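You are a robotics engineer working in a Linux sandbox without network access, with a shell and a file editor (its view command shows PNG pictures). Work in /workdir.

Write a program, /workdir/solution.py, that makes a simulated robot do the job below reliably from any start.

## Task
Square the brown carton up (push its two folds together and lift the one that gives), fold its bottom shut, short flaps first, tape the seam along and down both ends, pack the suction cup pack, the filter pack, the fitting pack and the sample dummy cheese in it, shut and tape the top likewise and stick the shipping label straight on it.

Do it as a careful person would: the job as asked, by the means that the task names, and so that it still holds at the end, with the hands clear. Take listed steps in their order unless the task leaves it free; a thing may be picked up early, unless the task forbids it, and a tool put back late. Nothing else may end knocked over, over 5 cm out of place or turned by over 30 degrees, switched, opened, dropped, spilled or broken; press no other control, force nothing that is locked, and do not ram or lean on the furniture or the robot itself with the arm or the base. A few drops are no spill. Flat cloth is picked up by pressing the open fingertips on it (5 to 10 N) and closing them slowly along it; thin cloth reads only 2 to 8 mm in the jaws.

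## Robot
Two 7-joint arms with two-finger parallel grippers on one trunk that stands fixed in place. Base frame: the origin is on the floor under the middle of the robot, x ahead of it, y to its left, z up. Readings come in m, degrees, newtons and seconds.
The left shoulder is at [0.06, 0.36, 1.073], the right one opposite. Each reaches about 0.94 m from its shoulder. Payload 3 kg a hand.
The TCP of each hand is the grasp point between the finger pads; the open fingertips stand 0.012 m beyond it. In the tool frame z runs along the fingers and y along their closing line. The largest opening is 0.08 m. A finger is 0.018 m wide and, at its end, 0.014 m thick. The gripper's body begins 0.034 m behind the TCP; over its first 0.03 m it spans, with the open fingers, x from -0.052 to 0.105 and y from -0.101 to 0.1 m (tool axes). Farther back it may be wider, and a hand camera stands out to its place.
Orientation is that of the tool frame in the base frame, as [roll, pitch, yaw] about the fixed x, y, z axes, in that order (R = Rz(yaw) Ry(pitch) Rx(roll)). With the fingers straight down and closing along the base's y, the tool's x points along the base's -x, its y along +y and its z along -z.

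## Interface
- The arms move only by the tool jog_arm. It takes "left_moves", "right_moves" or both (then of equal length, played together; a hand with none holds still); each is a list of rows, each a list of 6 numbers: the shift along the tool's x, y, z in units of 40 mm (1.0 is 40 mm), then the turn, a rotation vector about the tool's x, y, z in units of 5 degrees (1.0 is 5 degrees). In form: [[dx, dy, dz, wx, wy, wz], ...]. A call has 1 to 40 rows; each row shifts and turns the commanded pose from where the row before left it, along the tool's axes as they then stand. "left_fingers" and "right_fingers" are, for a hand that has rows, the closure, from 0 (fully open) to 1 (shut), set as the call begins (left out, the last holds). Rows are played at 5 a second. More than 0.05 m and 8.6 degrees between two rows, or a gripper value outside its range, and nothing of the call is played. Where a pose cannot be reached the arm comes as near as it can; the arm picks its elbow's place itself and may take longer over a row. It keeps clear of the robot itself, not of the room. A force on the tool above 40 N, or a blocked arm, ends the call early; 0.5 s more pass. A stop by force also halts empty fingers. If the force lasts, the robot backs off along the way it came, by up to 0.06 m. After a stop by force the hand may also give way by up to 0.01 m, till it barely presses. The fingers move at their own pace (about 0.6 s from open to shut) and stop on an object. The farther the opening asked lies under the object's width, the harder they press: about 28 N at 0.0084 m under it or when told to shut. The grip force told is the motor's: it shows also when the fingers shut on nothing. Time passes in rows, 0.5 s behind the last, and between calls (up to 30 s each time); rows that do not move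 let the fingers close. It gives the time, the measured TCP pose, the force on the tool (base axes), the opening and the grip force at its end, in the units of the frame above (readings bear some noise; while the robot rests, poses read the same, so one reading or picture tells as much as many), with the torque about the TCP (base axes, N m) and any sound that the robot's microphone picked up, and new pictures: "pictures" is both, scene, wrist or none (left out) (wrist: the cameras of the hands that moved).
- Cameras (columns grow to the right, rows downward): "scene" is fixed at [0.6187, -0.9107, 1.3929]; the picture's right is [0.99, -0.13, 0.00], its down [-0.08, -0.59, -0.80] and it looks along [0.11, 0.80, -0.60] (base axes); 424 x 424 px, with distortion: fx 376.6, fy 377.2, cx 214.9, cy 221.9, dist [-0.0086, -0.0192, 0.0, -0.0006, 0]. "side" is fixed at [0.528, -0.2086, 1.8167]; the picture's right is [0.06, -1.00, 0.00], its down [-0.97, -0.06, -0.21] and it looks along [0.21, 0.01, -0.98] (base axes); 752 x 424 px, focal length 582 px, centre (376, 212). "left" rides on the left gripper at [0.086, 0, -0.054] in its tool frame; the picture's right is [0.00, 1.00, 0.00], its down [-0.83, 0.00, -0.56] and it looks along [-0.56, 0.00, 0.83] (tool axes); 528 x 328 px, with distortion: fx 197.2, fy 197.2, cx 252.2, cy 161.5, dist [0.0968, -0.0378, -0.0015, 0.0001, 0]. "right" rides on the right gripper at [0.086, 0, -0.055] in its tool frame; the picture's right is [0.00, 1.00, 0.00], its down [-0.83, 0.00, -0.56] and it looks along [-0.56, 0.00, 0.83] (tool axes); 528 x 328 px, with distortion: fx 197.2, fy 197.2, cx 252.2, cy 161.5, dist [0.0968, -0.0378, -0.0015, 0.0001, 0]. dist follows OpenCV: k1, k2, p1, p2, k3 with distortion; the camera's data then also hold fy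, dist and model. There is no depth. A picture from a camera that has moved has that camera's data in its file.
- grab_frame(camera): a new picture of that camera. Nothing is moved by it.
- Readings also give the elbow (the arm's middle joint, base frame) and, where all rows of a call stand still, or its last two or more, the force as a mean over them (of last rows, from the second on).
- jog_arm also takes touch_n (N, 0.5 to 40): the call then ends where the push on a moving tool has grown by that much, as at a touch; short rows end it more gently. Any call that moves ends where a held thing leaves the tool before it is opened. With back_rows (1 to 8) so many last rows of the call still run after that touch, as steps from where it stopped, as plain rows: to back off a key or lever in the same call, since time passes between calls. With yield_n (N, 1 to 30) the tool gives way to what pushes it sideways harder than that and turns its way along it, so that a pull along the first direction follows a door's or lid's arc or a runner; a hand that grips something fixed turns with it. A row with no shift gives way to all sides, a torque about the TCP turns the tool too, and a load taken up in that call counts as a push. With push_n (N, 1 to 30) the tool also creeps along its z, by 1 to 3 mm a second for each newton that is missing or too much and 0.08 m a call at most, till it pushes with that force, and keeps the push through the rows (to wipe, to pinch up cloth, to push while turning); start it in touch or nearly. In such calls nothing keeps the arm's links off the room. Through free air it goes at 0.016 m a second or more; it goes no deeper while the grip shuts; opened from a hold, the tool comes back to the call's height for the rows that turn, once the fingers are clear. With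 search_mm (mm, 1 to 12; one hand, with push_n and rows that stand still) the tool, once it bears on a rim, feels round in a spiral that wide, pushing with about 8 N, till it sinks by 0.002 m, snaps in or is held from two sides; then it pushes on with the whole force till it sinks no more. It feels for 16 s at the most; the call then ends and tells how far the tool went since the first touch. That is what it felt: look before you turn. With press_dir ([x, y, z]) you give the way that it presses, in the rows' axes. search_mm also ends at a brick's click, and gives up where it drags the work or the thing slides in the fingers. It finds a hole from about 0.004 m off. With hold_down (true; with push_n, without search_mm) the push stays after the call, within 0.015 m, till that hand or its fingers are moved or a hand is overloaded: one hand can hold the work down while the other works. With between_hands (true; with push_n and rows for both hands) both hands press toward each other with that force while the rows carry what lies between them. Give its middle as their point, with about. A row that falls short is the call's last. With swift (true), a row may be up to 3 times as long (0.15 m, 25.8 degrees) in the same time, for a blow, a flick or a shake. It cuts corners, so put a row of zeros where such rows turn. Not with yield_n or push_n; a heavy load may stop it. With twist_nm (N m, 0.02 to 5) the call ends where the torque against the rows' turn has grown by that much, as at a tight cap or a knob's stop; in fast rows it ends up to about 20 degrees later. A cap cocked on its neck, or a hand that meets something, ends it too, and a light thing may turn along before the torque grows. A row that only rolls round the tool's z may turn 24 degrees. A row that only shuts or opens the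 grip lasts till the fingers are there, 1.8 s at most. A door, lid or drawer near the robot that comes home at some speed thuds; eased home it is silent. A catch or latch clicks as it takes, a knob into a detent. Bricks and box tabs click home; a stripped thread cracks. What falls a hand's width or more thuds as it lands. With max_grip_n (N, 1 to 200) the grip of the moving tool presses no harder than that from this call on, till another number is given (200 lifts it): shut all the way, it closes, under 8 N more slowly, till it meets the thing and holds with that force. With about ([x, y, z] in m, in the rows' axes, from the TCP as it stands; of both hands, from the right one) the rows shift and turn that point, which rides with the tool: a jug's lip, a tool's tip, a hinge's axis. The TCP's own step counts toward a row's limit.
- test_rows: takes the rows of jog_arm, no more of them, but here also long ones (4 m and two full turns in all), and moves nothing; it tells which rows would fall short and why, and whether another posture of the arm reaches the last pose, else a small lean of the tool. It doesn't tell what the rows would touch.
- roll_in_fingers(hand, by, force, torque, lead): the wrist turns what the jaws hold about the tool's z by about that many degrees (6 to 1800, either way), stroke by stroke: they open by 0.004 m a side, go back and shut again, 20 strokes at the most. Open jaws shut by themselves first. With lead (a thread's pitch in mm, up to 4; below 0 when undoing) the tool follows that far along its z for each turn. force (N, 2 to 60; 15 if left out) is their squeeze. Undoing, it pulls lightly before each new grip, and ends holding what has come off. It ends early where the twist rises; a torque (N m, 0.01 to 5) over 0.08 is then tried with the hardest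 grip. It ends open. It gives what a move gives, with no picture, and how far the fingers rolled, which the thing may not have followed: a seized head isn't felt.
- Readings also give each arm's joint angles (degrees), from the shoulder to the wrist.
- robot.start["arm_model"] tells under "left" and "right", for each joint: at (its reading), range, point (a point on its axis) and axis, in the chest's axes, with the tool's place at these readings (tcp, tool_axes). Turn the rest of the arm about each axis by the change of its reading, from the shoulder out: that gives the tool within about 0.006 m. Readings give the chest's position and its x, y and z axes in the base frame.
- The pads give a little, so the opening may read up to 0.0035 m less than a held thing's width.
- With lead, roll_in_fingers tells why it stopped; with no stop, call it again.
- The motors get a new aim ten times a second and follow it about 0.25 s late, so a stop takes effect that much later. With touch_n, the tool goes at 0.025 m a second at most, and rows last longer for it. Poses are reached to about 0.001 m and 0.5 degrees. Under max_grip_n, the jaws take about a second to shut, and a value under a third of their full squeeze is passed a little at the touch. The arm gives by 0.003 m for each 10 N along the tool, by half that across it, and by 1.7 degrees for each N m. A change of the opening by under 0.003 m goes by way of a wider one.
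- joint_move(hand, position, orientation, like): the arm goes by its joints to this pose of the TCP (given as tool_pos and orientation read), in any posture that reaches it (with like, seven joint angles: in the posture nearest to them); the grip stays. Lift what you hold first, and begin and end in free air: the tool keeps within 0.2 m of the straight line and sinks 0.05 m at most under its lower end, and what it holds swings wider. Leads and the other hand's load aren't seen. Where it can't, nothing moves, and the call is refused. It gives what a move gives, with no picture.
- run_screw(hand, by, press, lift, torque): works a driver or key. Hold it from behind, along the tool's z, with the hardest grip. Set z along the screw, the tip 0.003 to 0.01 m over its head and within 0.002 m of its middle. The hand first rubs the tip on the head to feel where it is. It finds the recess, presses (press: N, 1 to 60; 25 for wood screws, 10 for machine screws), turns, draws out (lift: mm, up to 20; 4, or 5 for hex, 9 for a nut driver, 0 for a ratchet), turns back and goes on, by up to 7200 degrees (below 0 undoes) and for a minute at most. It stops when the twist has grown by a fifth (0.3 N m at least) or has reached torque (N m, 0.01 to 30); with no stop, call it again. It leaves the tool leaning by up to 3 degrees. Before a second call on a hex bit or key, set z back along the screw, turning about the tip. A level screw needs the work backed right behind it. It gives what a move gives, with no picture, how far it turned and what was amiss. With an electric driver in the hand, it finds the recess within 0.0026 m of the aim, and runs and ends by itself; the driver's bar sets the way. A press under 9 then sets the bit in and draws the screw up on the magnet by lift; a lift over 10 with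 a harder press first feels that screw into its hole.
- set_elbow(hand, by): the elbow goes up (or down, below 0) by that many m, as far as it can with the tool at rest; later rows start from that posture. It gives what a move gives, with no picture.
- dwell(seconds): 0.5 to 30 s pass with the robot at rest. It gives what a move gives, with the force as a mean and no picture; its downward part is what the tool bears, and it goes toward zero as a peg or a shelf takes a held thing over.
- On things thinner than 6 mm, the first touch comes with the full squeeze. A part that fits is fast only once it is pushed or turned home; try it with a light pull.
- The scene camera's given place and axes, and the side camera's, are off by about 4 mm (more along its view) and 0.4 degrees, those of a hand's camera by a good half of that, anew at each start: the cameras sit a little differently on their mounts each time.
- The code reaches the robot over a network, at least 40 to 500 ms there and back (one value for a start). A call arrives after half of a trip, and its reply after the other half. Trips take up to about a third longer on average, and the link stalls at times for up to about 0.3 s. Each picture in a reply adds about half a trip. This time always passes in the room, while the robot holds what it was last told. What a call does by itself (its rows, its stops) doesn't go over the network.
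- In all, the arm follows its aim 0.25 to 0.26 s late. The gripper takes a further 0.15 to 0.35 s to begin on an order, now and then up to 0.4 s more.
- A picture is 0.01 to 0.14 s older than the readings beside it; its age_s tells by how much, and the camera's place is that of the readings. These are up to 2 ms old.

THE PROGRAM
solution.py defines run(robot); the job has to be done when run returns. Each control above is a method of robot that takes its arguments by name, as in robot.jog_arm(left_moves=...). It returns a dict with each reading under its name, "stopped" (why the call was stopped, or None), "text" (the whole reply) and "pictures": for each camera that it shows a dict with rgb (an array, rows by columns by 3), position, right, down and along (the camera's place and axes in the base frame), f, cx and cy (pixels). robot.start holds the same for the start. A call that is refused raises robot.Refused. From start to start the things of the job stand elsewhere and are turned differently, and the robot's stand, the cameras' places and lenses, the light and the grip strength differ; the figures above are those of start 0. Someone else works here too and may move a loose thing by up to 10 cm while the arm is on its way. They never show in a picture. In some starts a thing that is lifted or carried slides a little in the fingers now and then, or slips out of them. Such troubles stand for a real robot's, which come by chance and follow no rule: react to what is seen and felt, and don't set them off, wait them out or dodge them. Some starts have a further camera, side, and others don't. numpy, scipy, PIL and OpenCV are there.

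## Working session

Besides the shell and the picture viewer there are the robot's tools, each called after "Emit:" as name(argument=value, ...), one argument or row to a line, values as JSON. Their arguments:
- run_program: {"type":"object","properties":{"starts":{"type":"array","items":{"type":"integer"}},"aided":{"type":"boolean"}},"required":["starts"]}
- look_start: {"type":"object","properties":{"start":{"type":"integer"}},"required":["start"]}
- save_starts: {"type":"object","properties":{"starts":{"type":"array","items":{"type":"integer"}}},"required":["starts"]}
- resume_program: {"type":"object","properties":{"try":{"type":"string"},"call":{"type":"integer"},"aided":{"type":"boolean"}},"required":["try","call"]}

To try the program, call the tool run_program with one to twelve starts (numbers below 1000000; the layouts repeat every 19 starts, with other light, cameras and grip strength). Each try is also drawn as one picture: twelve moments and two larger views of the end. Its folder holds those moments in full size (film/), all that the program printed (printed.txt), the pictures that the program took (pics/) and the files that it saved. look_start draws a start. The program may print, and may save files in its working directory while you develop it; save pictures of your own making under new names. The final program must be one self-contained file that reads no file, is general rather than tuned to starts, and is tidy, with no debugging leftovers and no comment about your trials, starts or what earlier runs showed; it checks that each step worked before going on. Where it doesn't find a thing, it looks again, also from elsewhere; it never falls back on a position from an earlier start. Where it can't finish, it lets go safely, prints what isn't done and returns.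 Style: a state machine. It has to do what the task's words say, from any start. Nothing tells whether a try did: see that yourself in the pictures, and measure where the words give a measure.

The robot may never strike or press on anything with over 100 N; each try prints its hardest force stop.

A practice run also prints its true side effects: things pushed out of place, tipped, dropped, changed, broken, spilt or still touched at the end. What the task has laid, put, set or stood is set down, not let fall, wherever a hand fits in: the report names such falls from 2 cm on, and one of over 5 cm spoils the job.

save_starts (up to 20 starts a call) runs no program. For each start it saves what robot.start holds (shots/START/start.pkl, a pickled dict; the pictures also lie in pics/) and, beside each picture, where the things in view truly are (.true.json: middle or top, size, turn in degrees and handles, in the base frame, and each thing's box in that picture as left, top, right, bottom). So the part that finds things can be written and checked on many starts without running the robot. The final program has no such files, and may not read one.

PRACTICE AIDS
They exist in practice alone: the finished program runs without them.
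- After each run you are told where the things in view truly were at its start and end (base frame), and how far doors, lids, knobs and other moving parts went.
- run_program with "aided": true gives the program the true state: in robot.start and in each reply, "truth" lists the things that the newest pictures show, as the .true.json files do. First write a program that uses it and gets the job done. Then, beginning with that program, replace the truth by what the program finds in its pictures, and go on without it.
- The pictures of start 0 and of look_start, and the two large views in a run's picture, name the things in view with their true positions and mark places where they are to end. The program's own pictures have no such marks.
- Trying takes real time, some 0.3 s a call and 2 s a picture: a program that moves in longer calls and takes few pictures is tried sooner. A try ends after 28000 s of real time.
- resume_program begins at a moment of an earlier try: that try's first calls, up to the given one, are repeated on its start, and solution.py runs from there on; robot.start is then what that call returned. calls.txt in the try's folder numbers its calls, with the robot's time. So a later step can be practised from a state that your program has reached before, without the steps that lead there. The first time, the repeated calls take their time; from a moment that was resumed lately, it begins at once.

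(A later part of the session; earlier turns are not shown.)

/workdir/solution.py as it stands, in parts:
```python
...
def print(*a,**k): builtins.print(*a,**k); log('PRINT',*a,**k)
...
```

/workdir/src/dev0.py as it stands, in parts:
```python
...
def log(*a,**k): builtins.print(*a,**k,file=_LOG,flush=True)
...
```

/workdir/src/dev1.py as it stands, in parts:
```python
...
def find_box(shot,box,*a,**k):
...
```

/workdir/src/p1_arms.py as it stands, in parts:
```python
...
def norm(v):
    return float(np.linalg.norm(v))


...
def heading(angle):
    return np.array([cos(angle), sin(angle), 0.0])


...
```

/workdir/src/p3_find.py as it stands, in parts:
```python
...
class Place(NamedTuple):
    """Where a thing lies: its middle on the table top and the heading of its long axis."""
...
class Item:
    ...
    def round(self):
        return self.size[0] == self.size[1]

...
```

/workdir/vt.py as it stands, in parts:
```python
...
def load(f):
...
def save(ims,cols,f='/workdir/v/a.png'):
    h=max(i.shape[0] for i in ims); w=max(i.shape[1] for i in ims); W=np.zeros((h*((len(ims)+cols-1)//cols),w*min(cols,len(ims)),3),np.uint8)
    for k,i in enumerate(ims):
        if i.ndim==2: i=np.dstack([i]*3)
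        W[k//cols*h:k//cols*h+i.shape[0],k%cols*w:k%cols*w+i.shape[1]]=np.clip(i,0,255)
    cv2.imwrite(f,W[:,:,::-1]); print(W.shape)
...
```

Emit:
run_program(
  starts=[193,196,197],
)

```text
start 193: the program ran to its end; ended at 972 s after 408 calls; force stops 0; side effects: none; picture: runs/076_start193/film.png
truly, at the start (base frame, m): brown carton middle [0.727, -0.324, 0.742], turned -89.0 degrees; suction cup pack middle [0.686, 0.18, 0.758], turned -13.0 degrees; brown carton inside top [0.685, -0.324, 0.818], turned -89.0 degrees; filter pack middle [0.685, -0.067, 0.76], turned 39.0 degrees; fitting pack middle [0.615, 0.025, 0.754], turned 11.0 degrees; sample dummy cheese middle [0.865, -0.163, 0.758], turned 12.0 degrees; shipping label middle [0.866, 0.069, 0.815], turned -90.0 degrees; brown carton left bottom flap middle [0.644, -0.295, 0.748], turned to 0.0 degrees (shut 90.0, open 0.0); brown carton front bottom flap middle [0.64, -0.325, 0.742], turned to 0.0 degrees (shut 90.0, open 0.0); brown carton back bottom flap middle [0.642, -0.475, 0.751], turned to 0.0 degrees (shut 90.0, open 0.0); brown carton right bottom flap middle [0.646, -0.505, 0.744], turned to -0.0 degrees (shut 90.0, open 0.0); brown carton left wall middle [0.726, -0.294, 0.748], turned to 2.0 degrees (shut 90.0, open 0.0); brown carton back wall middle [0.728, -0.474, 0.751], turned to 178.0 degrees (shut 90.0, open 0.0)
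truly, at the end (base frame, m): brown carton middle [0.7, -0.288, 0.79], turned 179.0 degrees; suction cup pack middle [0.749, -0.212, 0.765], turned 179.0 degrees; brown carton inside top [0.701, -0.212, 0.748], turned 179.0 degrees; filter pack middle [0.663, -0.21, 0.767], turned 179.0 degrees; fitting pack middle [0.658, -0.211, 0.801], turned 180.0 degrees; sample dummy cheese middle [0.739, -0.214, 0.801], turned 14.0 degrees; shipping label middle [0.693, -0.241, 0.84], turned -90.0 degrees; blue tape gun middle [0.758, -0.669, 0.769], turned 23.0 degrees; label feeder middle [0.892, 0.069, 0.777], turned -90.0 degrees; brown carton front top flap middle [0.701, -0.25, 0.838], turned to 90.1 degrees (shut 90.0, open 0.0); brown carton back top flap middle [0.696, -0.173, 0.838], turned to 90.0 degrees (shut 90.0, open 0.0); brown carton back wall middle [0.696, -0.135, 0.79], turned to 92.2 degrees (shut 90.0, open 0.0)
truly, parts that move: brown carton left bottom flap turns from 90 (shut) to 0 (open) degrees: 0 at the start, -4.8 to 108.7 on the way, 89.7 at the end; brown carton front bottom flap turns from 90 (shut) to 0 (open) degrees: 0 at the start, -108.5 to 90.3 on the way, 90 at the end; brown carton back bottom flap turns from 90 (shut) to 0 (open) degrees: 0 at the start, -108.6 to 90.3 on the way, 90 at the end; brown carton right bottom flap turns from 90 (shut) to 0 (open) degrees: -0 at the start, -1.6 to 110 on the way, 89.7 at the end; brown carton left wall turns from 90 (shut) to 0 (open) degrees: 2 at the start, 2 to 135 on the way, 87.8 at the end; brown carton back wall turns from 90 (shut) to 0 (open) degrees: 178 at the start, 45 to 178 on the way, 92.2 at the end; brown carton right wall turns from 90 (shut) to 0 (open) degrees: 2 at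 the start, 2 to 135 on the way, 87.8 at the end; brown carton back top flap turns from 90 (shut) to 0 (open) degrees: 0 at the start, -107.7 to 90.3 on the way, 90 at the end
pack: the right hand's jaws read 0.000 m instead of 0.050 m
The job is done.

start 196: the program ran to its end; ended at 969 s after 405 calls; force stops 0; side effects: none; picture: runs/076_start196/film.png
truly, at the start (base frame, m): brown carton middle [0.665, -0.257, 0.742], turned -95.0 degrees; suction cup pack middle [0.634, -0.067, 0.758], turned 103.0 degrees; brown carton inside top [0.623, -0.254, 0.818], turned -95.0 degrees; filter pack middle [0.664, 0.062, 0.76], turned -31.0 degrees; fitting pack middle [0.847, 0.071, 0.754], turned 32.0 degrees; sample dummy cheese middle [0.689, 0.159, 0.758], turned 175.0 degrees; shipping label middle [0.824, -0.052, 0.815], turned -95.0 degrees; brown carton left bottom flap middle [0.585, -0.22, 0.748], turned to 0.0 degrees (shut 90.0, open 0.0); brown carton front bottom flap middle [0.579, -0.25, 0.742], turned to 0.0 degrees (shut 90.0, open 0.0); brown carton back bottom flap middle [0.566, -0.399, 0.751], turned to 0.0 degrees (shut 90.0, open 0.0); brown carton left wall middle [0.668, -0.227, 0.748], turned to 2.0 degrees (shut 90.0, open 0.0); label feeder middle [0.85, -0.054, 0.777], turned -95.0 degrees; brown carton back wall middle [0.653, -0.407, 0.751], turned to 178.0 degrees (shut 90.0, open 0.0); brown carton left top flap middle [0.75, -0.234, 0.748], turned to 0.0 degrees (shut 90.0, open 0.0); brown carton front top flap middle [0.751, -0.265, 0.742], turned to 0.0 degrees (shut 90.0, open 0.0)
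truly, at the end (base frame, m): brown carton middle [0.689, -0.324, 0.79], turned 180.0 degrees; suction cup pack middle [0.737, -0.247, 0.765], turned -179.0 degrees; brown carton inside top [0.69, -0.248, 0.748], turned 180.0 degrees; filter pack middle [0.648, -0.247, 0.767], turned -1.0 degrees; fitting pack middle [0.646, -0.246, 0.801], turned 180.0 degrees; sample dummy cheese middle [0.728, -0.248, 0.801], turned 137.0 degrees; shipping label middle [0.681, -0.277, 0.84], turned -89.0 degrees; blue tape gun middle [0.802, -0.739, 0.769], turned 2.0 degrees; brown carton front top flap middle [0.689, -0.286, 0.838], turned to 90.1 degrees (shut 90.0, open 0.0); label feeder middle [0.85, -0.054, 0.777], turned -95.0 degrees
truly, parts that move: brown carton left bottom flap turns from 90 (shut) to 0 (open) degrees: 0 at the start, -5.4 to 109.8 on the way, 89.7 at the end; brown carton front bottom flap turns from 90 (shut) to 0 (open) degrees: 0 at the start, -110 to 90.3 on the way, 90 at the end; brown carton back bottom flap turns from 90 (shut) to 0 (open) degrees: 0 at the start, -106.3 to 90.3 on the way, 90 at the end; brown carton left wall turns from 90 (shut) to 0 (open) degrees: 2 at the start, 2 to 135 on the way, 88.4 at the end; brown carton back wall turns from 90 (shut) to 0 (open) degrees: 178 at the start, 45 to 178 on the way, 91.6 at the end; brown carton left top flap turns from 90 (shut) to 0 (open) degrees: 0 at the start, 0 to 98.2 on the way, 89.8 at the end; brown carton front top flap turns from 90 (shut) to 0 (open) degrees: 0 at the start, -108.7 to 90.3 on the way, 90.1 at the end; brown carton back top flap turns from 90 (shut) to 0 (open) degrees: 0 at the start, -108.6 to 90.3 on the way, 90 at the end
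clear_room: stopped in row 4 (left hand): the held thing left the tool; the commanded pose is now the measured one
The job is done.

start 197: the program ran to its end; ended at 1024 s after 429 calls; force stops 0; side effects: none; picture: runs/076_start197/film.png
truly, at the start (base frame, m): brown carton middle [0.704, -0.206, 0.742], turned -58.0 degrees; suction cup pack middle [0.599, 0.213, 0.758], turned 96.0 degrees; brown carton inside top [0.668, -0.229, 0.818], turned -58.0 degrees; filter pack middle [0.658, -0.037, 0.76], turned 18.0 degrees; fitting pack middle [0.664, 0.086, 0.754], turned -16.0 degrees; sample dummy cheese middle [0.765, 0.033, 0.758], turned 11.0 degrees; shipping label middle [0.894, 0.16, 0.815], turned -115.0 degrees; brown carton left bottom flap middle [0.618, -0.225, 0.748], turned to 0.0 degrees (shut 90.0, open 0.0); brown carton front bottom flap middle [0.631, -0.252, 0.742], turned to 0.0 degrees (shut 90.0, open 0.0); label feeder middle [0.917, 0.149, 0.777], turned -115.0 degrees; brown carton left wall middle [0.688, -0.181, 0.748], turned to 2.0 degrees (shut 90.0, open 0.0); brown carton back bottom flap middle [0.711, -0.379, 0.751], turned to 0.0 degrees (shut 90.0, open 0.0); brown carton right bottom flap middle [0.73, -0.403, 0.744], turned to -0.0 degrees (shut 90.0, open 0.0); brown carton back wall middle [0.784, -0.333, 0.751], turned to 178.0 degrees (shut 90.0, open 0.0); brown carton left top flap middle [0.757, -0.137, 0.748], turned to 0.0 degrees (shut 90.0, open 0.0); brown carton right wall middle [0.8, -0.359, 0.744], turned to 2.0 degrees (shut 90.0, open 0.0)
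truly, at the end (base frame, m): brown carton middle [0.698, -0.288, 0.79], turned 179.0 degrees; suction cup pack middle [0.74, -0.211, 0.765], turned -1.0 degrees; brown carton inside top [0.699, -0.212, 0.748], turned 179.0 degrees; filter pack middle [0.653, -0.214, 0.767], turned 180.0 degrees; fitting pack middle [0.653, -0.208, 0.801], turned 179.0 degrees; sample dummy cheese middle [0.737, -0.21, 0.801], turned 62.0 degrees; shipping label middle [0.689, -0.24, 0.84], turned -91.0 degrees; blue tape gun middle [0.763, -0.588, 0.769], turned -1.0 degrees; label feeder middle [0.917, 0.149, 0.777], turned -115.0 degrees; brown carton front top flap middle [0.698, -0.25, 0.838], turned to 90.1 degrees (shut 90.0, open 0.0); brown carton back top flap middle [0.693, -0.173, 0.838], turned to 90.1 degrees (shut 90.0, open 0.0); brown carton back wall middle [0.694, -0.135, 0.79], turned to 92.3 degrees (shut 90.0, open 0.0)
truly, parts that move: brown carton left bottom flap turns from 90 (shut) to 0 (open) degrees: 0 at the start, -5.1 to 108.4 on the way, 89.7 at the end; brown carton front bottom flap turns from 90 (shut) to 0 (open) degrees: 0 at the start, -111.8 to 90.3 on the way, 90 at the end; brown carton left wall turns from 90 (shut) to 0 (open) degrees: 2 at the start, 2 to 132.9 on the way, 87.7 at the end; brown carton back bottom flap turns from 90 (shut) to 0 (open) degrees: 0 at the start, -108.5 to 90.3 on the way, 90 at the end; brown carton right bottom flap turns from 90 (shut) to 0 (open) degrees: -0 at the start, -1.7 to 110.3 on the way, 89.7 at the end; brown carton back wall turns from 90 (shut) to 0 (open) degrees: 178 at the start, 47.1 to 178 on the way, 92.3 at the end; brown carton left top flap turns from 90 (shut) to 0 (open) degrees: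 0 at the start, 0 to 94.9 on the way, 89.8 at the end; brown carton right wall turns from 90 (shut) to 0 (open) degrees: 2 at the start, 2 to 132.9 on the way, 87.7 at the end
clear_room: stopped in row 4 (left hand): the held thing left the tool; the commanded pose is now the measured one
pack: a hand met something on its way in
pack: stopped in row 4 (left hand): the held thing left the tool; the commanded pose is now the measured one
pack: stopped in row 5 (left hand): the held thing left the tool; the commanded pose is now the measured one
The job is done.
```

```bash
cd /workdir && cat > tools/probe.py <<'EOF'
from PIL import Image
import numpy as np
def run(robot):
    s=robot.start
    for k in ('time','stopped','left_tool_pos','left_orientation','left_contact_force','left_elbow','left_joint angles','right_tool_pos','right_orientation','right_contact_force','right_elbow','right_joint angles','right_grip_width'):
        print(k, s.get(k))
    ims=[]
    for c in ('scene','side','left'):
        try: im=robot.grab_frame(camera=c)['pictures'][c]['rgb']
        except Exception: continue
        ims.append(np.pad(im,((0,max(0,480-im.shape[0])),(0,0),(0,0)))[:480])
    Image.fromarray(np.hstack(ims).astype(np.uint8)).save('probe.png')
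EOF
cp tools/probe.py solution.py
```

```text
(no output)
```

Emit:
resume_program(
  try="075_start193",
  call=196,
)

```text
start 193: the program ran to its end; ended at 462 s after 3 calls; force stops 1, the hardest at 40 N; side effects: sp carton back bottom is still touched; sp carton front bottom is still touched; sp gun is still touched; picture: runs/077_start193/film.png
truly, at the start (base frame, m): brown carton middle [0.727, -0.324, 0.742], turned -89.0 degrees; suction cup pack middle [0.686, 0.18, 0.758], turned -13.0 degrees; brown carton inside top [0.685, -0.324, 0.818], turned -89.0 degrees; filter pack middle [0.685, -0.067, 0.76], turned 39.0 degrees; fitting pack middle [0.615, 0.025, 0.754], turned 11.0 degrees; sample dummy cheese middle [0.865, -0.163, 0.758], turned 12.0 degrees; shipping label middle [0.866, 0.069, 0.815], turned -90.0 degrees; brown carton left bottom flap middle [0.644, -0.295, 0.748], turned to 0.0 degrees (shut 90.0, open 0.0); brown carton front bottom flap middle [0.64, -0.325, 0.742], turned to 0.0 degrees (shut 90.0, open 0.0); brown carton back bottom flap middle [0.642, -0.475, 0.751], turned to 0.0 degrees (shut 90.0, open 0.0); brown carton right bottom flap middle [0.646, -0.505, 0.744], turned to -0.0 degrees (shut 90.0, open 0.0); brown carton left wall middle [0.726, -0.294, 0.748], turned to 2.0 degrees (shut 90.0, open 0.0); brown carton back wall middle [0.728, -0.474, 0.751], turned to 178.0 degrees (shut 90.0, open 0.0)
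truly, at the end (base frame, m): brown carton middle [0.688, -0.281, 0.865], turned 2.0 degrees; suction cup pack middle [0.686, 0.18, 0.758], turned -13.0 degrees; brown carton inside top [0.685, -0.205, 0.907], turned 2.0 degrees; filter pack middle [0.708, 0.084, 0.76], turned 32.0 degrees; fitting pack middle [0.612, 0.012, 0.754], turned -56.0 degrees; sample dummy cheese middle [0.6, 0.121, 0.758], turned 50.0 degrees; shipping label middle [0.866, 0.069, 0.815], turned -90.0 degrees; brown carton left bottom flap middle [0.62, -0.208, 0.909], turned to 89.5 degrees (shut 90.0, open 0.0); brown carton left wall middle [0.582, -0.208, 0.864], turned to 87.7 degrees (shut 90.0, open 0.0); brown carton front bottom flap middle [0.686, -0.243, 0.918], turned to 82.9 degrees (shut 90.0, open 0.0); blue tape gun middle [0.722, -0.38, 0.933], turned -32.0 degrees; brown carton back bottom flap middle [0.69, -0.166, 0.915], turned to 86.4 degrees (shut 90.0, open 0.0); brown carton back wall middle [0.689, -0.128, 0.865], turned to 92.3 degrees (shut 90.0, open 0.0); brown carton left top flap middle [0.583, -0.208, 0.781], turned to 0.0 degrees (shut 90.0, open 0.0); brown carton right bottom flap middle [0.757, -0.201, 0.91], turned to 89.6 degrees (shut 90.0, open 0.0); brown carton front top flap middle [0.689, -0.28, 0.778], turned to 2.2 degrees (shut 90.0, open 0.0)
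truly, parts that move: brown carton left bottom flap turns from 90 (shut) to 0 (open) degrees: 0 at the start, -6.2 to 108.8 on the way, 89.5 at the end; brown carton front bottom flap turns from 90 (shut) to 0 (open) degrees: 0 at the start, -107.5 to 90.3 on the way, 82.9 at the end; brown carton back bottom flap turns from 90 (shut) to 0 (open) degrees: 0 at the start, -108.6 to 90.3 on the way, 86.4 at the end; brown carton right bottom flap turns from 90 (shut) to 0 (open) degrees: -0 at the start, -2.3 to 112.6 on the way, 89.6 at the end; brown carton left wall turns from 90 (shut) to 0 (open) degrees: 2 at the start, 2 to 132.8 on the way, 87.7 at the end; brown carton back wall turns from 90 (shut) to 0 (open) degrees: 178 at the start, 47.2 to 178 on the way, 92.3 at the end; brown carton right wall turns from 90 (shut) to 0 (open) degrees: 2 at the start, 2 to 132.8 on the way, 87.7 at the end; brown carton back top flap turns from 90 (shut) to 0 (open) degrees: 0 at the start, -0.1 to 4.6 on the way, 0.5 at the end
time 461.9
stopped stopped in row 9 (left hand): the force on the tool passed its limit at 40 N (the readings are from after the stop); the commanded pose is now the measured one
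left_tool_pos [0.6004, -0.2096, 0.9332]
left_orientation [-177.2, 29.7, -177.9]
left_contact_force [1.7, 0.1, 6.2]
left_elbow [0.215, 0.1323, 1.2504]
left_joint angles [60.0, 42.9, -14.2, 84.0, -21.3, 35.1, 68.1]
right_tool_pos [0.6596, -0.3574, 0.9525]
right_orientation [154.1, -3.5, 136.9]
right_contact_force [0.6, 0.2, -4.4]
right_elbow [0.2095, -0.4307, 1.3563]
right_joint angles [-46.7, 17.8, 45.0, 125.7, 20.2, 29.1, 22.6]
right_grip_width 0.022
```

View /workdir/runs/077_start193/probe.png

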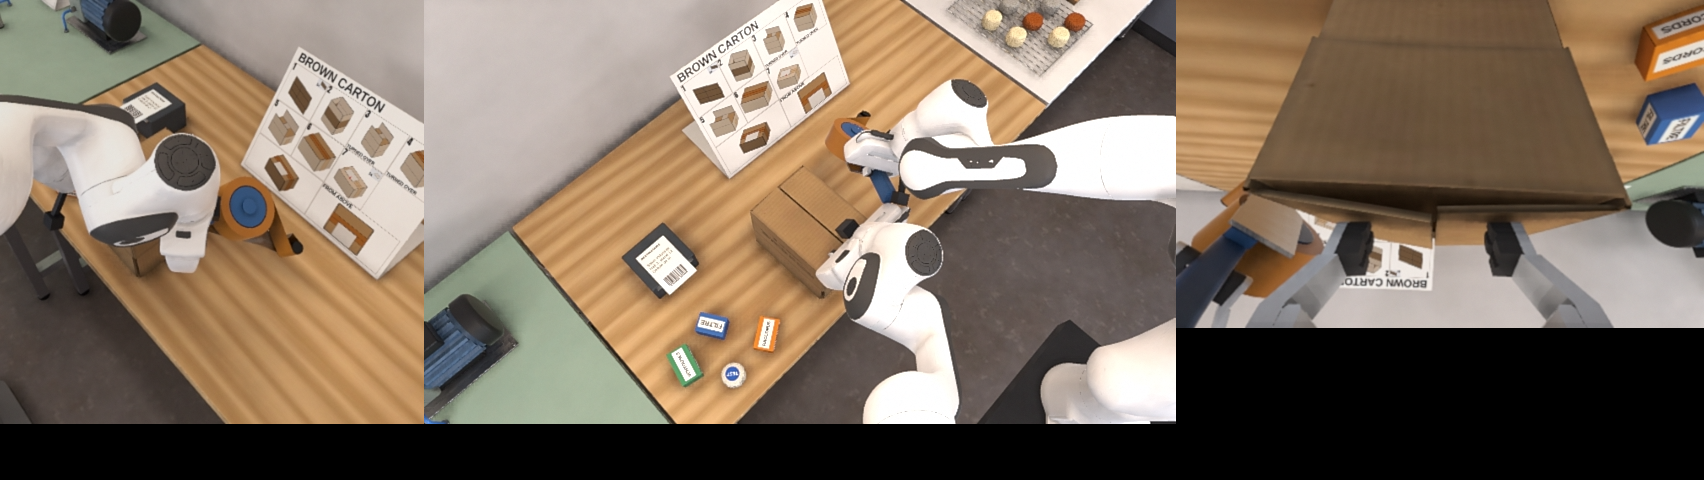

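```bash
cd /workdir && awk '{d=$2-p; p=$2; printf "%s:%s%.1f ", $1, ($4=="grab_frame"?"G":($4=="jog_arm"?"":$4)), d} END{print ""}' runs/075_start196/calls.txt | cut -c1200-2900; grep -h -A2 "STATE see_seam" runs/07[2-6]*/log.txt | grep "^#" | grep -v "look right" | sed 's/.*L\[/L[/' | cut -c1-90 | head -8
```

```text
:G0.1 159:1.7 160:G0.1 161:2.3 162:G0.1 163:3.8 164:3.3 165:G0.0 166:1.6 167:G0.0 168:3.5 169:G0.1 170:3.4 171:G0.1 172:2.0 173:G0.1 174:2.0 175:G0.1 176:9.1 177:1.3 178:2.2 179:4.0 180:1.4 181:1.4 182:4.0 183:2.8 184:G0.1 185:1.8 186:G0.1 187:3.4 188:G0.1 189:3.5 190:G0.0 191:2.0 192:G0.1 193:2.1 194:G0.1 195:9.5 196:4.8 197:4.6 198:2.2 199:7.4 200:1.6 201:4.2 202:G0.1 203:1.5 204:G0.1 205:3.5 206:G0.1 207:3.6 208:G0.1 209:1.9 210:G0.0 211:2.1 212:G0.1 213:6.0 214:4.2 215:2.0 216:8.4 217:3.4 218:4.8 219:4.8 220:2.3 221:1.9 222:1.4 223:5.7 224:G0.1 225:1.5 226:G0.1 227:3.5 228:G0.1 229:3.4 230:G0.1 231:1.9 232:G0.0 233:2.2 234:G0.1 235:4.7 236:G0.1 237:3.6 238:2.0 239:2.0 240:3.3 241:4.0 242:4.9 243:1.8 244:1.4 245:3.7 246:G0.1 247:3.9 248:G0.1 249:2.0 250:G0.0 251:1.2 252:6.0 253:G0.1 254:1.2 255:4.5 256:2.0 257:8.7 258:4.2 259:1.7 260:1.0 261:4.2 262:2.6 263:G0.1 264:4.8 265:2.2 266:3.8 267:1.4 268:3.9 269:5.7 270:G0.0 271:1.8 272:2.0 273:1.8 274:1.4 275:3.6 276:1.0 277:6.3 278:3.0 279:1.8 280:1.4 281:G0.1 282:1.7 283:5.2 284:G0.1 285:1.8 286:1.9 287:1.8 288:1.4 289:3.0 290:1.0 291:6.2 292:3.0 293:1.8 294:1.4 295:G0.1 296:6.2 297:6.0 298:G0.1 299:1.8 300:2.1 301:1.8 302:1.5 303:2.2 304:1.9 305:2.2 306:1.6 307:1.8 308:G0.0 309:6.4 310:4.6 311:G0.1 312:1.7 313:2.0 314:1.9 315:1.6 316:6.4 317:1.0 318:5.2 319:2.4 320:1.7 321:1.4 322:G0.1 323:8.2 324:3.0 325:G0.1 326:1.6 327:2.0 328:1.8 329:1.7 330:1.4 331:1.8 332:1.8 333:1.6 334:1.6 335:G0.1 336:3.5 337:4.9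 338:G0.1 339:1.7 340:2.0 341:2.2 342:1.7 343:4.2 344:1.0 345:5.2 346:3.2 347:1.8 348:1.3 349:G0.1 350:2.9 351:5.2 352:2.8 353:2.6 354:2.0 355:3.8 356:1.0 357:dwell8.6 358:1.2 359:2.7 360:3.0 361:2.0 362:4.8 363:3.2 364:3.
# 107 travel:1386 t=290 R[0.739 -0.208 1.063] F[-0.6 -0.1 1.1] w0.0803 g0 q[-5 34 30 76 -3
# 269 travel:1386 t=705 R[0.739 -0.219 0.990] F[0.0 0.6 0.1] w0.0804 g0 q[-1 34 21 84 -28 
# 95 travel:1386 t=262 R[0.740 -0.209 1.063] F[-0.3 -0.2 0.6] w0.0800 g0 q[-8 34 34 76 -32
# 279 travel:1386 t=699 R[0.742 -0.205 0.990] F[0.7 -0.8 0.0] w0.0799 g0 q[-13 41 41 80 -4
# 92 travel:1386 t=270 R[0.736 -0.207 1.062] F[0.2 -0.1 0.0] w0.0800 g0 q[-7 34 33 77 -32 
# 281 travel:1386 t=754 R[0.739 -0.211 0.989] F[0.4 -1.3 0.7] w0.0799 g0 q[-13 39 39 82 -3
# 105 travel:1386 t=288 R[0.738 -0.207 1.063] F[-0.3 -0.2 0.2] w0.0796 g0 q[-4 33 29 76 -2
# 290 travel:1386 t=739 R[0.743 -0.208 0.989] F[0.6 0.5 0.3] w0.0794 g0 q[5 35 15 82 -24 7
```

View /workdir/runs/075_start196/film.png

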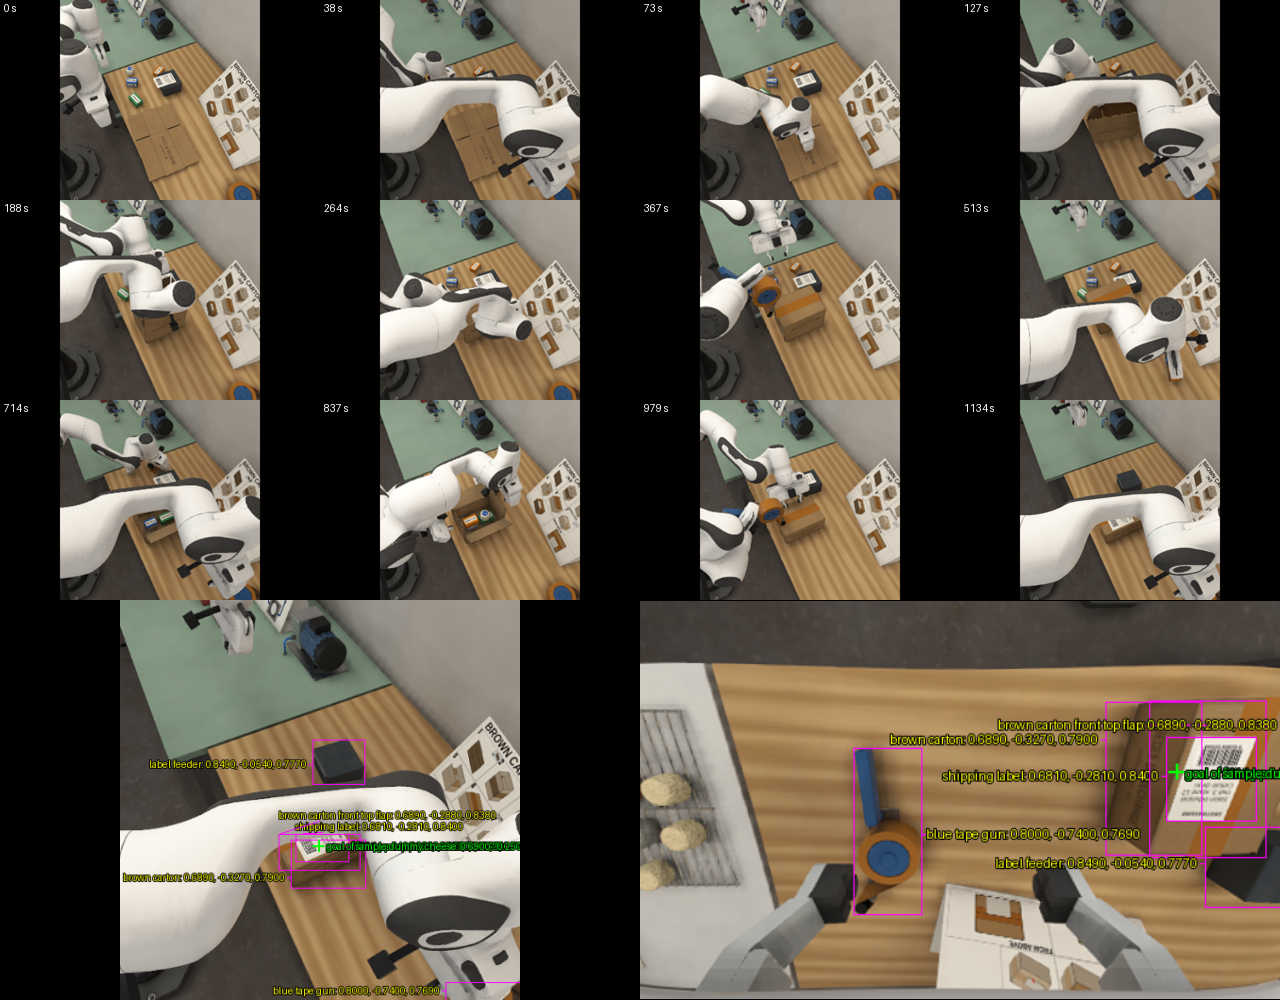

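Emit:
resume_program(
  try="075_start196",
  call=176,
)

```text
start 196: the program ran to its end; ended at 411 s after 3 calls; force stops 1, the hardest at 40 N; side effects: none; picture: runs/078_start196/film.png
truly, at the start (base frame, m): brown carton middle [0.665, -0.257, 0.742], turned -95.0 degrees; suction cup pack middle [0.634, -0.067, 0.758], turned 103.0 degrees; brown carton inside top [0.623, -0.254, 0.818], turned -95.0 degrees; filter pack middle [0.664, 0.062, 0.76], turned -31.0 degrees; fitting pack middle [0.847, 0.071, 0.754], turned 32.0 degrees; sample dummy cheese middle [0.689, 0.159, 0.758], turned 175.0 degrees; shipping label middle [0.824, -0.052, 0.815], turned -95.0 degrees; brown carton left bottom flap middle [0.585, -0.22, 0.748], turned to 0.0 degrees (shut 90.0, open 0.0); brown carton front bottom flap middle [0.579, -0.25, 0.742], turned to 0.0 degrees (shut 90.0, open 0.0); brown carton back bottom flap middle [0.566, -0.399, 0.751], turned to 0.0 degrees (shut 90.0, open 0.0); brown carton left wall middle [0.668, -0.227, 0.748], turned to 2.0 degrees (shut 90.0, open 0.0); label feeder middle [0.85, -0.054, 0.777], turned -95.0 degrees; brown carton back wall middle [0.653, -0.407, 0.751], turned to 178.0 degrees (shut 90.0, open 0.0); brown carton left top flap middle [0.75, -0.234, 0.748], turned to 0.0 degrees (shut 90.0, open 0.0); brown carton front top flap middle [0.751, -0.265, 0.742], turned to 0.0 degrees (shut 90.0, open 0.0)
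truly, at the end (base frame, m): brown carton middle [0.679, -0.266, 0.864], turned 2.0 degrees; suction cup pack middle [0.589, -0.002, 0.758], turned 111.0 degrees; brown carton inside top [0.677, -0.189, 0.906], turned 2.0 degrees; filter pack middle [0.664, 0.062, 0.76], turned -31.0 degrees; fitting pack middle [0.845, 0.116, 0.754], turned 32.0 degrees; sample dummy cheese middle [0.689, 0.159, 0.758], turned 175.0 degrees; shipping label middle [0.824, -0.052, 0.815], turned -95.0 degrees; brown carton back bottom flap middle [0.68, -0.15, 0.912], turned to 90.3 degrees (shut 90.0, open 0.0); brown carton back wall middle [0.679, -0.112, 0.864], turned to 91.8 degrees (shut 90.0, open 0.0); brown carton right bottom flap middle [0.748, -0.186, 0.908], turned to 90.0 degrees (shut 90.0, open 0.0); brown carton left bottom flap middle [0.61, -0.192, 0.908], turned to 90.0 degrees (shut 90.0, open 0.0); brown carton front bottom flap middle [0.678, -0.228, 0.912], turned to 90.2 degrees (shut 90.0, open 0.0); brown carton right wall middle [0.786, -0.186, 0.864], turned to 88.2 degrees (shut 90.0, open 0.0); brown carton left wall middle [0.572, -0.192, 0.864], turned to 88.2 degrees (shut 90.0, open 0.0); brown carton back top flap middle [0.679, -0.111, 0.778], turned to -1.2 degrees (shut 90.0, open 0.0); blue tape gun middle [0.753, -0.303, 0.769], turned -167.0 degrees
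truly, parts that move: brown carton left bottom flap turns from 90 (shut) to 0 (open) degrees: 0 at the start, -4.9 to 108.7 on the way, 90 at the end; brown carton front bottom flap turns from 90 (shut) to 0 (open) degrees: 0 at the start, -107.5 to 90.3 on the way, 90.2 at the end; brown carton back bottom flap turns from 90 (shut) to 0 (open) degrees: 0 at the start, -108.9 to 90.3 on the way, 90.3 at the end; brown carton left wall turns from 90 (shut) to 0 (open) degrees: 2 at the start, 2 to 135 on the way, 88.2 at the end; brown carton back wall turns from 90 (shut) to 0 (open) degrees: 178 at the start, 45 to 178 on the way, 91.8 at the end; brown carton left top flap turns from 90 (shut) to 0 (open) degrees: 0 at the start, 0 to 0 on the way, 0 at the end; brown carton front top flap turns from 90 (shut) to 0 (open) degrees: 0 at the start, -0.9 to 1.9 on the way, 1.5 at the end; brown carton back top flap turns from 90 (shut) to 0 (open) degrees: 0 at the start, -1.9 to 2.6 on the way, -1.2 at the end
time 410.8
stopped stopped in row 19 (left hand): the force on the tool passed its limit at 40 N (the readings are from after the stop); the commanded pose is now the measured one
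left_tool_pos [0.6798, -0.1289, 0.9286]
left_orientation [180.0, 45.1, 91.3]
left_contact_force [1.4, -0.2, 5.2]
left_elbow [0.3377, 0.282, 1.2302]
left_joint angles [5.4, 49.8, 37.8, 86.6, 23.4, 28.9, -81.2]
right_tool_pos [0.6854, -0.3508, 0.9239]
right_orientation [179.4, 45.2, -89.0]
right_contact_force [1.9, 0.1, -3.5]
right_elbow [0.2758, -0.448, 1.3067]
right_joint angles [-30.4, 31.4, 23.4, 103.9, 37.0, 62.4, -122.5]
right_grip_width 0.0795
```

```bash
cd /workdir && ls runs/075_start196/pics/*.png | sed 's/.*\///' | tr '\n' ' '; cat src/p4_box.py; python3 - <<'EOF'
from PIL import Image
import glob,numpy as np
fs=sorted(glob.glob('/workdir/runs/075_start196/pics/*_right.png'))
print(len(fs))
EOF
```

```text
000_left.png 000_right.png 000_scene.png 000_side.png 005_right.png 006_left.png 008_right.png 016_left.png 019_left.png 032_left.png 035_left.png 044_left.png 048_right.png 057_right.png 080_right.png 095_right.png 134_right.png 136_right.png 143_left.png 145_left.png 192_right.png 194_right.png 196_right.png 198_right.png 202_right.png 204_right.png 206_right.png 208_right.png 210_right.png 212_right.png 222_right.png 224_right.png 227_right.png 229_right.png 231_right.png 233_right.png 242_right.png 244_right.png 246_right.png 249_right.png 251_right.png 253_right.png 266_right.png 268_right.png 270_right.png 273_right.png 275_right.png 277_right.png 279_right.png 290_right.png 292_right.png 294_right.png 297_right.png 308_right.png 316_right.png 327_right.png 330_right.png 342_right.png 345_left.png 356_left.png 359_right.png 371_right.png 374_left.png 384_left.png 388_right.png 399_right.png 429_right.png 431_right.png 437_left.png 439_left.png 441_left.png 489_right.png 494_right.png 496_right.png 499_right.png 503_left.png 515_right.png 526_right.png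 538_right.png 

# ---------------------------------------------------------------- finding the standing carton

class Edge(NamedTuple):
    """A pair of level edges of the carton: along its seam or not, how far off its middle, and above its rim."""
    lengthwise: bool
    offset: float
    height: float

    def points(self, yaw, skew):
        along, across = heading(yaw)[:2], heading(yaw + 90 + skew)[:2]
        run, aside = (0.098 * along, across) if self.lengthwise else (0.068 * across, along)
        return np.vstack([np.linspace(-1, 1, 15)[:, None] * run + side * self.offset * aside for side in (1, -1)])

    def contrast(self, shot, grid, yaw, skew):
        """How much each point of a level grid, raised to this edge's height, looks like such an edge."""
        view = cv2.GaussianBlur(np.log(shot.sample(shot.colour, grid + self.height * Z) + 8), (0, 0), 0.9)
        normal = heading(yaw + 90 if self.lengthwise else yaw + skew)
        slope = sum(cv2.Sobel(view, cv2.CV_32F, *order) * float(part) for order, part in zip(((1, 0), (0, 1)), normal))
        slope = np.sqrt(np.mean(slope ** 2, axis=2)) / 8
        seen = cv2.erode(shot.sample(shot.seen, grid + self.height * Z), np.ones((7, 7), np.uint8))
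        return slope / (slope + 0.03) * seen


# What shows of the carton from above, by the state of the flaps that are uppermost.
RIM_EDGES = (Edge(True, 0.0775, 0.001), Edge(False, 0.107, 0.0))
OUTLINES = {"up": (Edge(True, 0.0765, 0.076), Edge(False, 0.1065, 0.072)),
            "spread": (Edge(True, 0.075, 0.0), Edge(False, 0.1065, 0.072)),
            "folding": RIM_EDGES, "half shut": RIM_EDGES, "ajar": (*RIM_EDGES, Edge(True, 0.0235, 0.0545)),
            "shut": (*RIM_EDGES, Edge(True, 0.0, 0.002)), "taped": RIM_EDGES}


def find_box(shot, box, skew, flaps, reach):
    """The carton within reach of where it was, and by how much it is out of square; the place holds the score."""
    edges, half = OUTLINES[flaps], round(0.17 + reach, 3)
    grid = level_grid(box.p, (half, half), 0.001)
    maps = [edge.contrast(shot, grid, box.yaw, skew) for edge in edges]
    best = 0.0, np.zeros(2), box.yaw, skew
    for span, step, turns, turn, blur in ((reach, 0.004, 3 + int(40 * reach), 2.5, 3.0), (0.005, 0.001, 3, 0.8, 1.8),
                                          (0.0012, 0.0004, 3, 0.25, 1.5)):
        blurred = [cv2.GaussianBlur(image, (0, 0), blur) for image in maps]
        shifts = level_grid((*best[1], 0), (span, span), step).reshape(-1, 3)[:, :2]
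        doubt = 0.08 * np.linalg.norm(shifts, axis=1) / reach
        steps, found = turn * np.arange(-turns, turns + 1), []
        for yaw in best[2] + steps:
            for shear in best[3] + 1.6 * steps if flaps == "up" else [skew]:
                cells = [np.float32(1000 * (shifts[:, None] + edge.points(yaw, shear) + half)) for edge in edges]
                score = np.mean([cv2.remap(image, cell, None, cv2.INTER_LINEAR).mean(axis=1)
                                 for image, cell in zip(blurred, cells)], axis=0)
                i = np.argmax(score - doubt)
                found.append((score[i] - doubt[i], shifts[i], yaw, shear, score[i]))
        best = max(found, key=lambda option: option[0])
    _, shift, yaw, shear, score = best
    return Place(box.p + (*shift, 0), float(yaw), float(score)), float(shear)


def tape_contrast(shot, box, stations):
    """How much deeper than the card beside it the seam's colour is at each of these places (along, up)."""
    rgb = shot.sample(shot.colour, [[box.at(a, b, h) for b in np.linspace(-0.05, 0.05, 21)] for a, h in stations]) + 4
    depth = np.log(rgb[..., 0] / rgb[..., 2])
    return depth[:, 8:13].mean(axis=1) - depth[:, [0, 1, 2, -3, -2, -1]].mean(axis=1)
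60
```

View /workdir/runs/078_start196/probe.png

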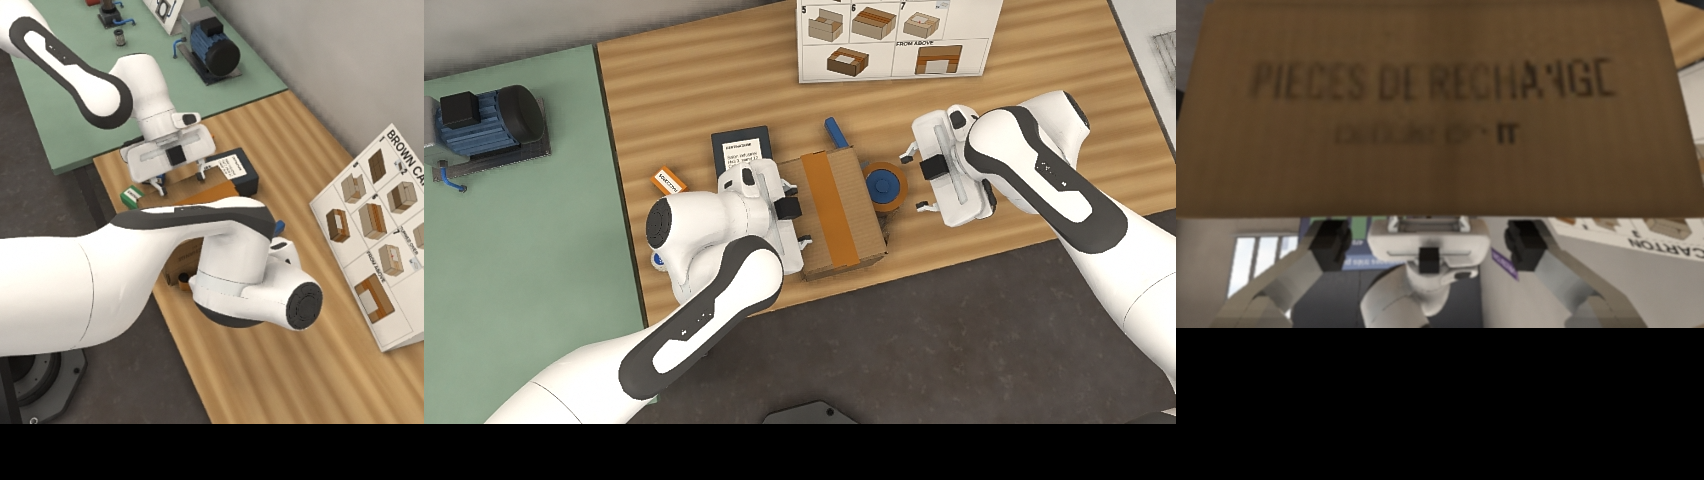

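```bash
cd /workdir && cat vt.py; cat src/dev0.py | sed -n 1,48p; nproc; cat > /tmp/x.py <<'EOF'
import pickle,glob
f=sorted(glob.glob('/workdir/runs/076_start193/shot_*'))[10]
print(pickle.load(open(f,'rb'))['extra'])
EOF
python3 - < /tmp/x.py
```

```text
import glob,pickle,json,os
for f in ('p1_arms','p2_shot','p3_find','p4_box'):
    if os.path.exists(f'/workdir/src/{f}.py'): exec(open(f'/workdir/src/{f}.py').read())
np.set_printoptions(precision=3, suppress=True, linewidth=200)
def truth(s):
    d={}
    for f in sorted(glob.glob(f'/workdir/shots/{s}/pics/*.true.json')):
        for x in json.load(open(f))['things']: d[x['name']]=x
    return d
def starts(): return sorted(int(x) for x in os.listdir('/workdir/shots'))
def alltruth():
    T={}
    for s in starts(): T.setdefault(s%19,{}).update(truth(s))
    return T
def startshots(s,cal=True):
    D=pickle.load(open(f'/workdir/shots/{s}/start.pkl','rb')); d=D['pictures']; out=[]
    for h in HANDS:
        tool=Pose(np.array(D[h+'_tool_pos']),Rotation.from_euler('xyz',D[h+'_orientation'],degrees=True).as_matrix())
        S=Shot(d[h],tool); S=Shot(d[h],tool,S.find_mount(S) if cal else (0,0,0)); out.append(S.balance(S.wood(.74)))
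    return out
def load(f):
    p=pickle.load(open(f,'rb')); p['rgb']=cv2.imdecode(p['rgb'],1)
    if 'tool' in p: tool=Pose(*p['tool'])
    else:
        R=np.array([p[k] for k in('right','down','along')]).T@Shot.AXES; tool=Pose(np.array(p['position'])-R@Shot.PLACE,R)
    S=Shot(p,tool,p.get('mount',(0,0,0)))
    if 'mount' not in p: S=Shot(p,tool,S.find_mount(S))
    S.truth=p['truth']; S.caller=p['caller']; S.name=f; S.tool=tool; S.extra=p.get('extra')
    return S.balance(p['wood'] if 'wood' in p else S.wood(.74))
def gridpts(c,yaw,hx,hy,res):
    a=heading(yaw); b=np.cross(Z,a); xs=np.arange(-hx,hx+1e-9,res); ys=np.arange(hy,-hy-1e-9,-res)
    return np.array(c)+xs[None,:,None]*a+ys[:,None,None]*b
def save(ims,cols,f='/workdir/v/a.png'):
    h=max(i.shape[0] for i in ims); w=max(i.shape[1] for i in ims); W=np.zeros((h*((len(ims)+cols-1)//cols),w*min(cols,len(ims)),3),np.uint8)
    for k,i in enumerate(ims):
        if i.ndim==2: i=np.dstack([i]*3)
        W[k//cols*h:k//cols*h+i.shape[0],k%cols*w:k%cols*w+i.shape[1]]=np.clip(i,0,255)
    cv2.imwrite(f,W[:,:,::-1]); print(W.shape)
def truebox(T,rim):
    if 'brown carton' not in T or 'brown carton back wall' not in T: return None
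    f,b=T['brown carton'],T['brown carton back wall']; F,B=np.array(f['centre']),np.array(b['centre'])
    yaw=wrap(f['yaw'],180); c=(F+B)/2; sk=None
    for k in('brown carton left wall','brown carton right wall'):
        if k in T: sk=(T[k]['now']-90)*(1 if rim>.88 else -1)
    if sk is None: sk=(90-b['now'])*(1 if rim>.88 else -1)
    if 'brown carton left wall' in T and 'brown carton right wall' in T:
        yaw=wrap(azimuth(np.array(T['brown carton left wall']['centre'])-T['brown carton right wall']['centre']),180)
    return Place(at_height(c,rim),float(yaw)),sk
STAGE={'true_up':'up','turn_over':'up','fold_short_flaps':'spread','pack_top':'spread','fold_short_flaps_top':'spread','check_tape':'taped','check_tape_top':'taped'}

# ======== dev shim
import builtins, pickle, base64, time as _time, traceback
_LOG=open('log.txt','w')
np.set_printoptions(precision=4, suppress=True, linewidth=200)
def log(*a,**k): builtins.print(*a,**k,file=_LOG,flush=True)
def print(*a,**k): builtins.print(*a,**k); log('PRINT',*a,**k)
TRUTH={}
class Spy:
    def __init__(s,r):
        s.r=r; s.start=r.start; s.Refused=r.Refused; s.n=0; s.fresh={}; s.note(r.start); s.pic=0
    def note(s,o):
        t=o.get('truth')
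        if t:
            s.fresh={x['name']:x for x in (t['things'] if isinstance(t,dict) else t)}; TRUTH.update(s.fresh)
    def __getattr__(s,name):
        f=getattr(s.r,name)
        def call(**k):
            s.n+=1
            try: o=f(**k)
            except s.r.Refused as e:
                log('#',s.n+BASE,name,'REFUSED',e); raise
            s.note(o)
            if name=='grab_frame':
                p=dict(o['pictures'][k['camera']]); p['truth']=s.fresh if o.get('truth') else {}
                p['rgb']=cv2.imencode('.png',np.ascontiguousarray(p['rgb']))[1]
                p['caller']=[f.name for f in traceback.extract_stack()[-6:-1]]
                h=k['camera']
                if h in HANDS and getattr(s,'job',None):
                    p['tool']=tuple(s.job.arms.pose(h)); p['extra']={'box':s.job.box and tuple(s.job.box),'state':s.state}
                    if h in s.job.mount: p['mount']=s.job.mount[h]; p['wood']=s.job.wood[h]
                pickle.dump(p,open('shot_%03d_%s.pkl'%(s.n+BASE,k['camera']),'wb'))
                log('#',s.n+BASE,'look',k['camera'],p['caller'][-3:-1]); return o
            if 'time' not in o: return o
            hs=[h for h in HANDS if h+'_moves' in k or k.get('hand')==h] or HANDS
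            who=[f for f in traceback.extract_stack()[:-1] if f.name not in ('move','go','grip','press','swing_to','call')][-1]
            out=f"# {s.n+BASE} {who.name}:{who.lineno} t={o['time']:.0f}"
            for h in hs:
                out+=' %s[%.3f %.3f %.3f] F[%.1f %.1f %.1f] w%.4f g%.0f q[%s]'%(h[0].upper(),*o[h+'_tool_pos'],*o[h+'_contact_force'],o[h+'_grip_width'],o[h+'_grasp_force'],' '.join('%.0f'%q for q in o[h+'_joint angles']))
            for l in o['text'].split('\n'):
                if l.startswith('heard') or 'out of reach' in l: out+=' >>'+l[:200]
            if o['stopped']: out+=' STOP '+('touch' if 'as was asked' in o['stopped'] else o['stopped'][:150])
            log(out); return o
        return call
BASE=0
def angles(arms,cam='scene'):
    arms.robot.fresh={}; arms.robot.grab_frame(camera=cam); new=arms.robot.fresh; c=new.get('brown carton',{})
    log('    truth',c.get('centre'),c.get('yaw'),c.get('tilt'),*sorted(''.join(w[0] for w in k.split()[2:4])+'='+str(round(v['now'])) for k,v in new.items() if 'now' in v))
2
{'box': None, 'state': 'lay_straight'}
```

```bash
cd /workdir && cat > /tmp/wide.py <<'EOF'
import os,time
exec(open('/workdir/vt.py').read())
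cv2.setNumThreads(1)
part=int(os.environ['PART']); rng=np.random.default_rng(part); out=[]
dirs=sorted(glob.glob('/workdir/runs/07[236]_start*'))[part::2][:9]
t0=time.time()
for d in dirs:
    n=None
    for l in open(d+'/log.txt'):
        m=re.match(r'# (\d+) look right',l)
        if m: n=int(m.group(1)); continue
        m=re.match(r'    box \[.*score [\d.]+ (\S+) (.*) ([\d.]+)$',l)
        if m and n:
            S=load(d+'/shot_%03d_right.pkl'%n); n=None; skew,flaps,reach=float(m.group(1)),m.group(2),float(m.group(3))
            if flaps=='up' and rng.random()<.75: continue
            box=Place(*S.extra['box']); t=time.time()
            a,_=find_box(S,box,skew,flaps,reach); b,_=find_box(S,box,skew,flaps,.11); t=time.time()-t
            off=Place(box.p+rng.uniform(.03,.08)*heading(rng.choice([90,-90,0,180])+rng.uniform(-15,15)),box.yaw+rng.uniform(-5,5))
            c,_=find_box(S,off,skew,flaps,reach); e,_=find_box(S,off,skew,flaps,.11)
            out.append((d[-12:],S.extra['state'],flaps,a.score,b.score,norm(a.p-b.p),c.score,norm(c.p-a.p),e.score,norm(e.p-a.p),t))
    if time.time()-t0>420: break
pickle.dump(out,open(f'/tmp/wide{part}.pkl','wb'))
EOF
(PART=0 python3 - < /tmp/wide.py &  PART=1 python3 - < /tmp/wide.py; wait)
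cat > /tmp/x.py <<'EOF'
import pickle,numpy as np
o=pickle.load(open('/tmp/wide0.pkl','rb'))+pickle.load(open('/tmp/wide1.pkl','rb'))
for fl in sorted({r[2] for r in o}):
    a=np.array([r[3:] for r in o if r[2]==fl])
    print(fl,len(a),'near score min/med %.2f %.2f'%(a[:,0].min(),np.median(a[:,0])),'| wide differs',(a[:,2]>.003).sum(),'max gain %.3f'%(a[:,1]-a[:,0]).max(),'| off: wrong accepted',((a[:,3]>.46)&(a[:,4]>.008)).sum(),'max wrong score %.2f'%a[a[:,4]>.008,3].max(),'wide wrong',(a[:,6]>.004).sum(),'min gain %.2f'%(a[:,5]-a[:,3])[a[:,4]>.008].min(),'t %.1f'%a[:,7].mean())
for r in o:
    if r[5]>.003 or r[9]>.004: print(r[:3],np.round(r[3:],3))
EOF
python3 - < /tmp/x.py
```

```text
(no output)
```

```bash
cd /workdir && grep -m5 " box \[" runs/076_start193/log.txt; grep -h " box \[" runs/07[236]*/log.txt | wc -l
```

```text
    box [ 0.7198 -0.2086  0.9119] yaw 0.0 skew -26.5 score 0.63 up 0.03
    box [ 0.698  -0.2094  0.9119] yaw 0.0 skew 0.0 score 0.56 up 0.03
    box [ 0.6986 -0.2114  0.9119] yaw 1.1 skew 0.0 score 0.54 shut 0.018
    box [ 0.6986 -0.2078  0.9119] yaw 1.9 skew 0.0 score 0.47 taped 0.018
    box [ 0.701  -0.2124  0.8379] yaw 0.1 skew 2.2 score 0.61 up 0.03
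381
```

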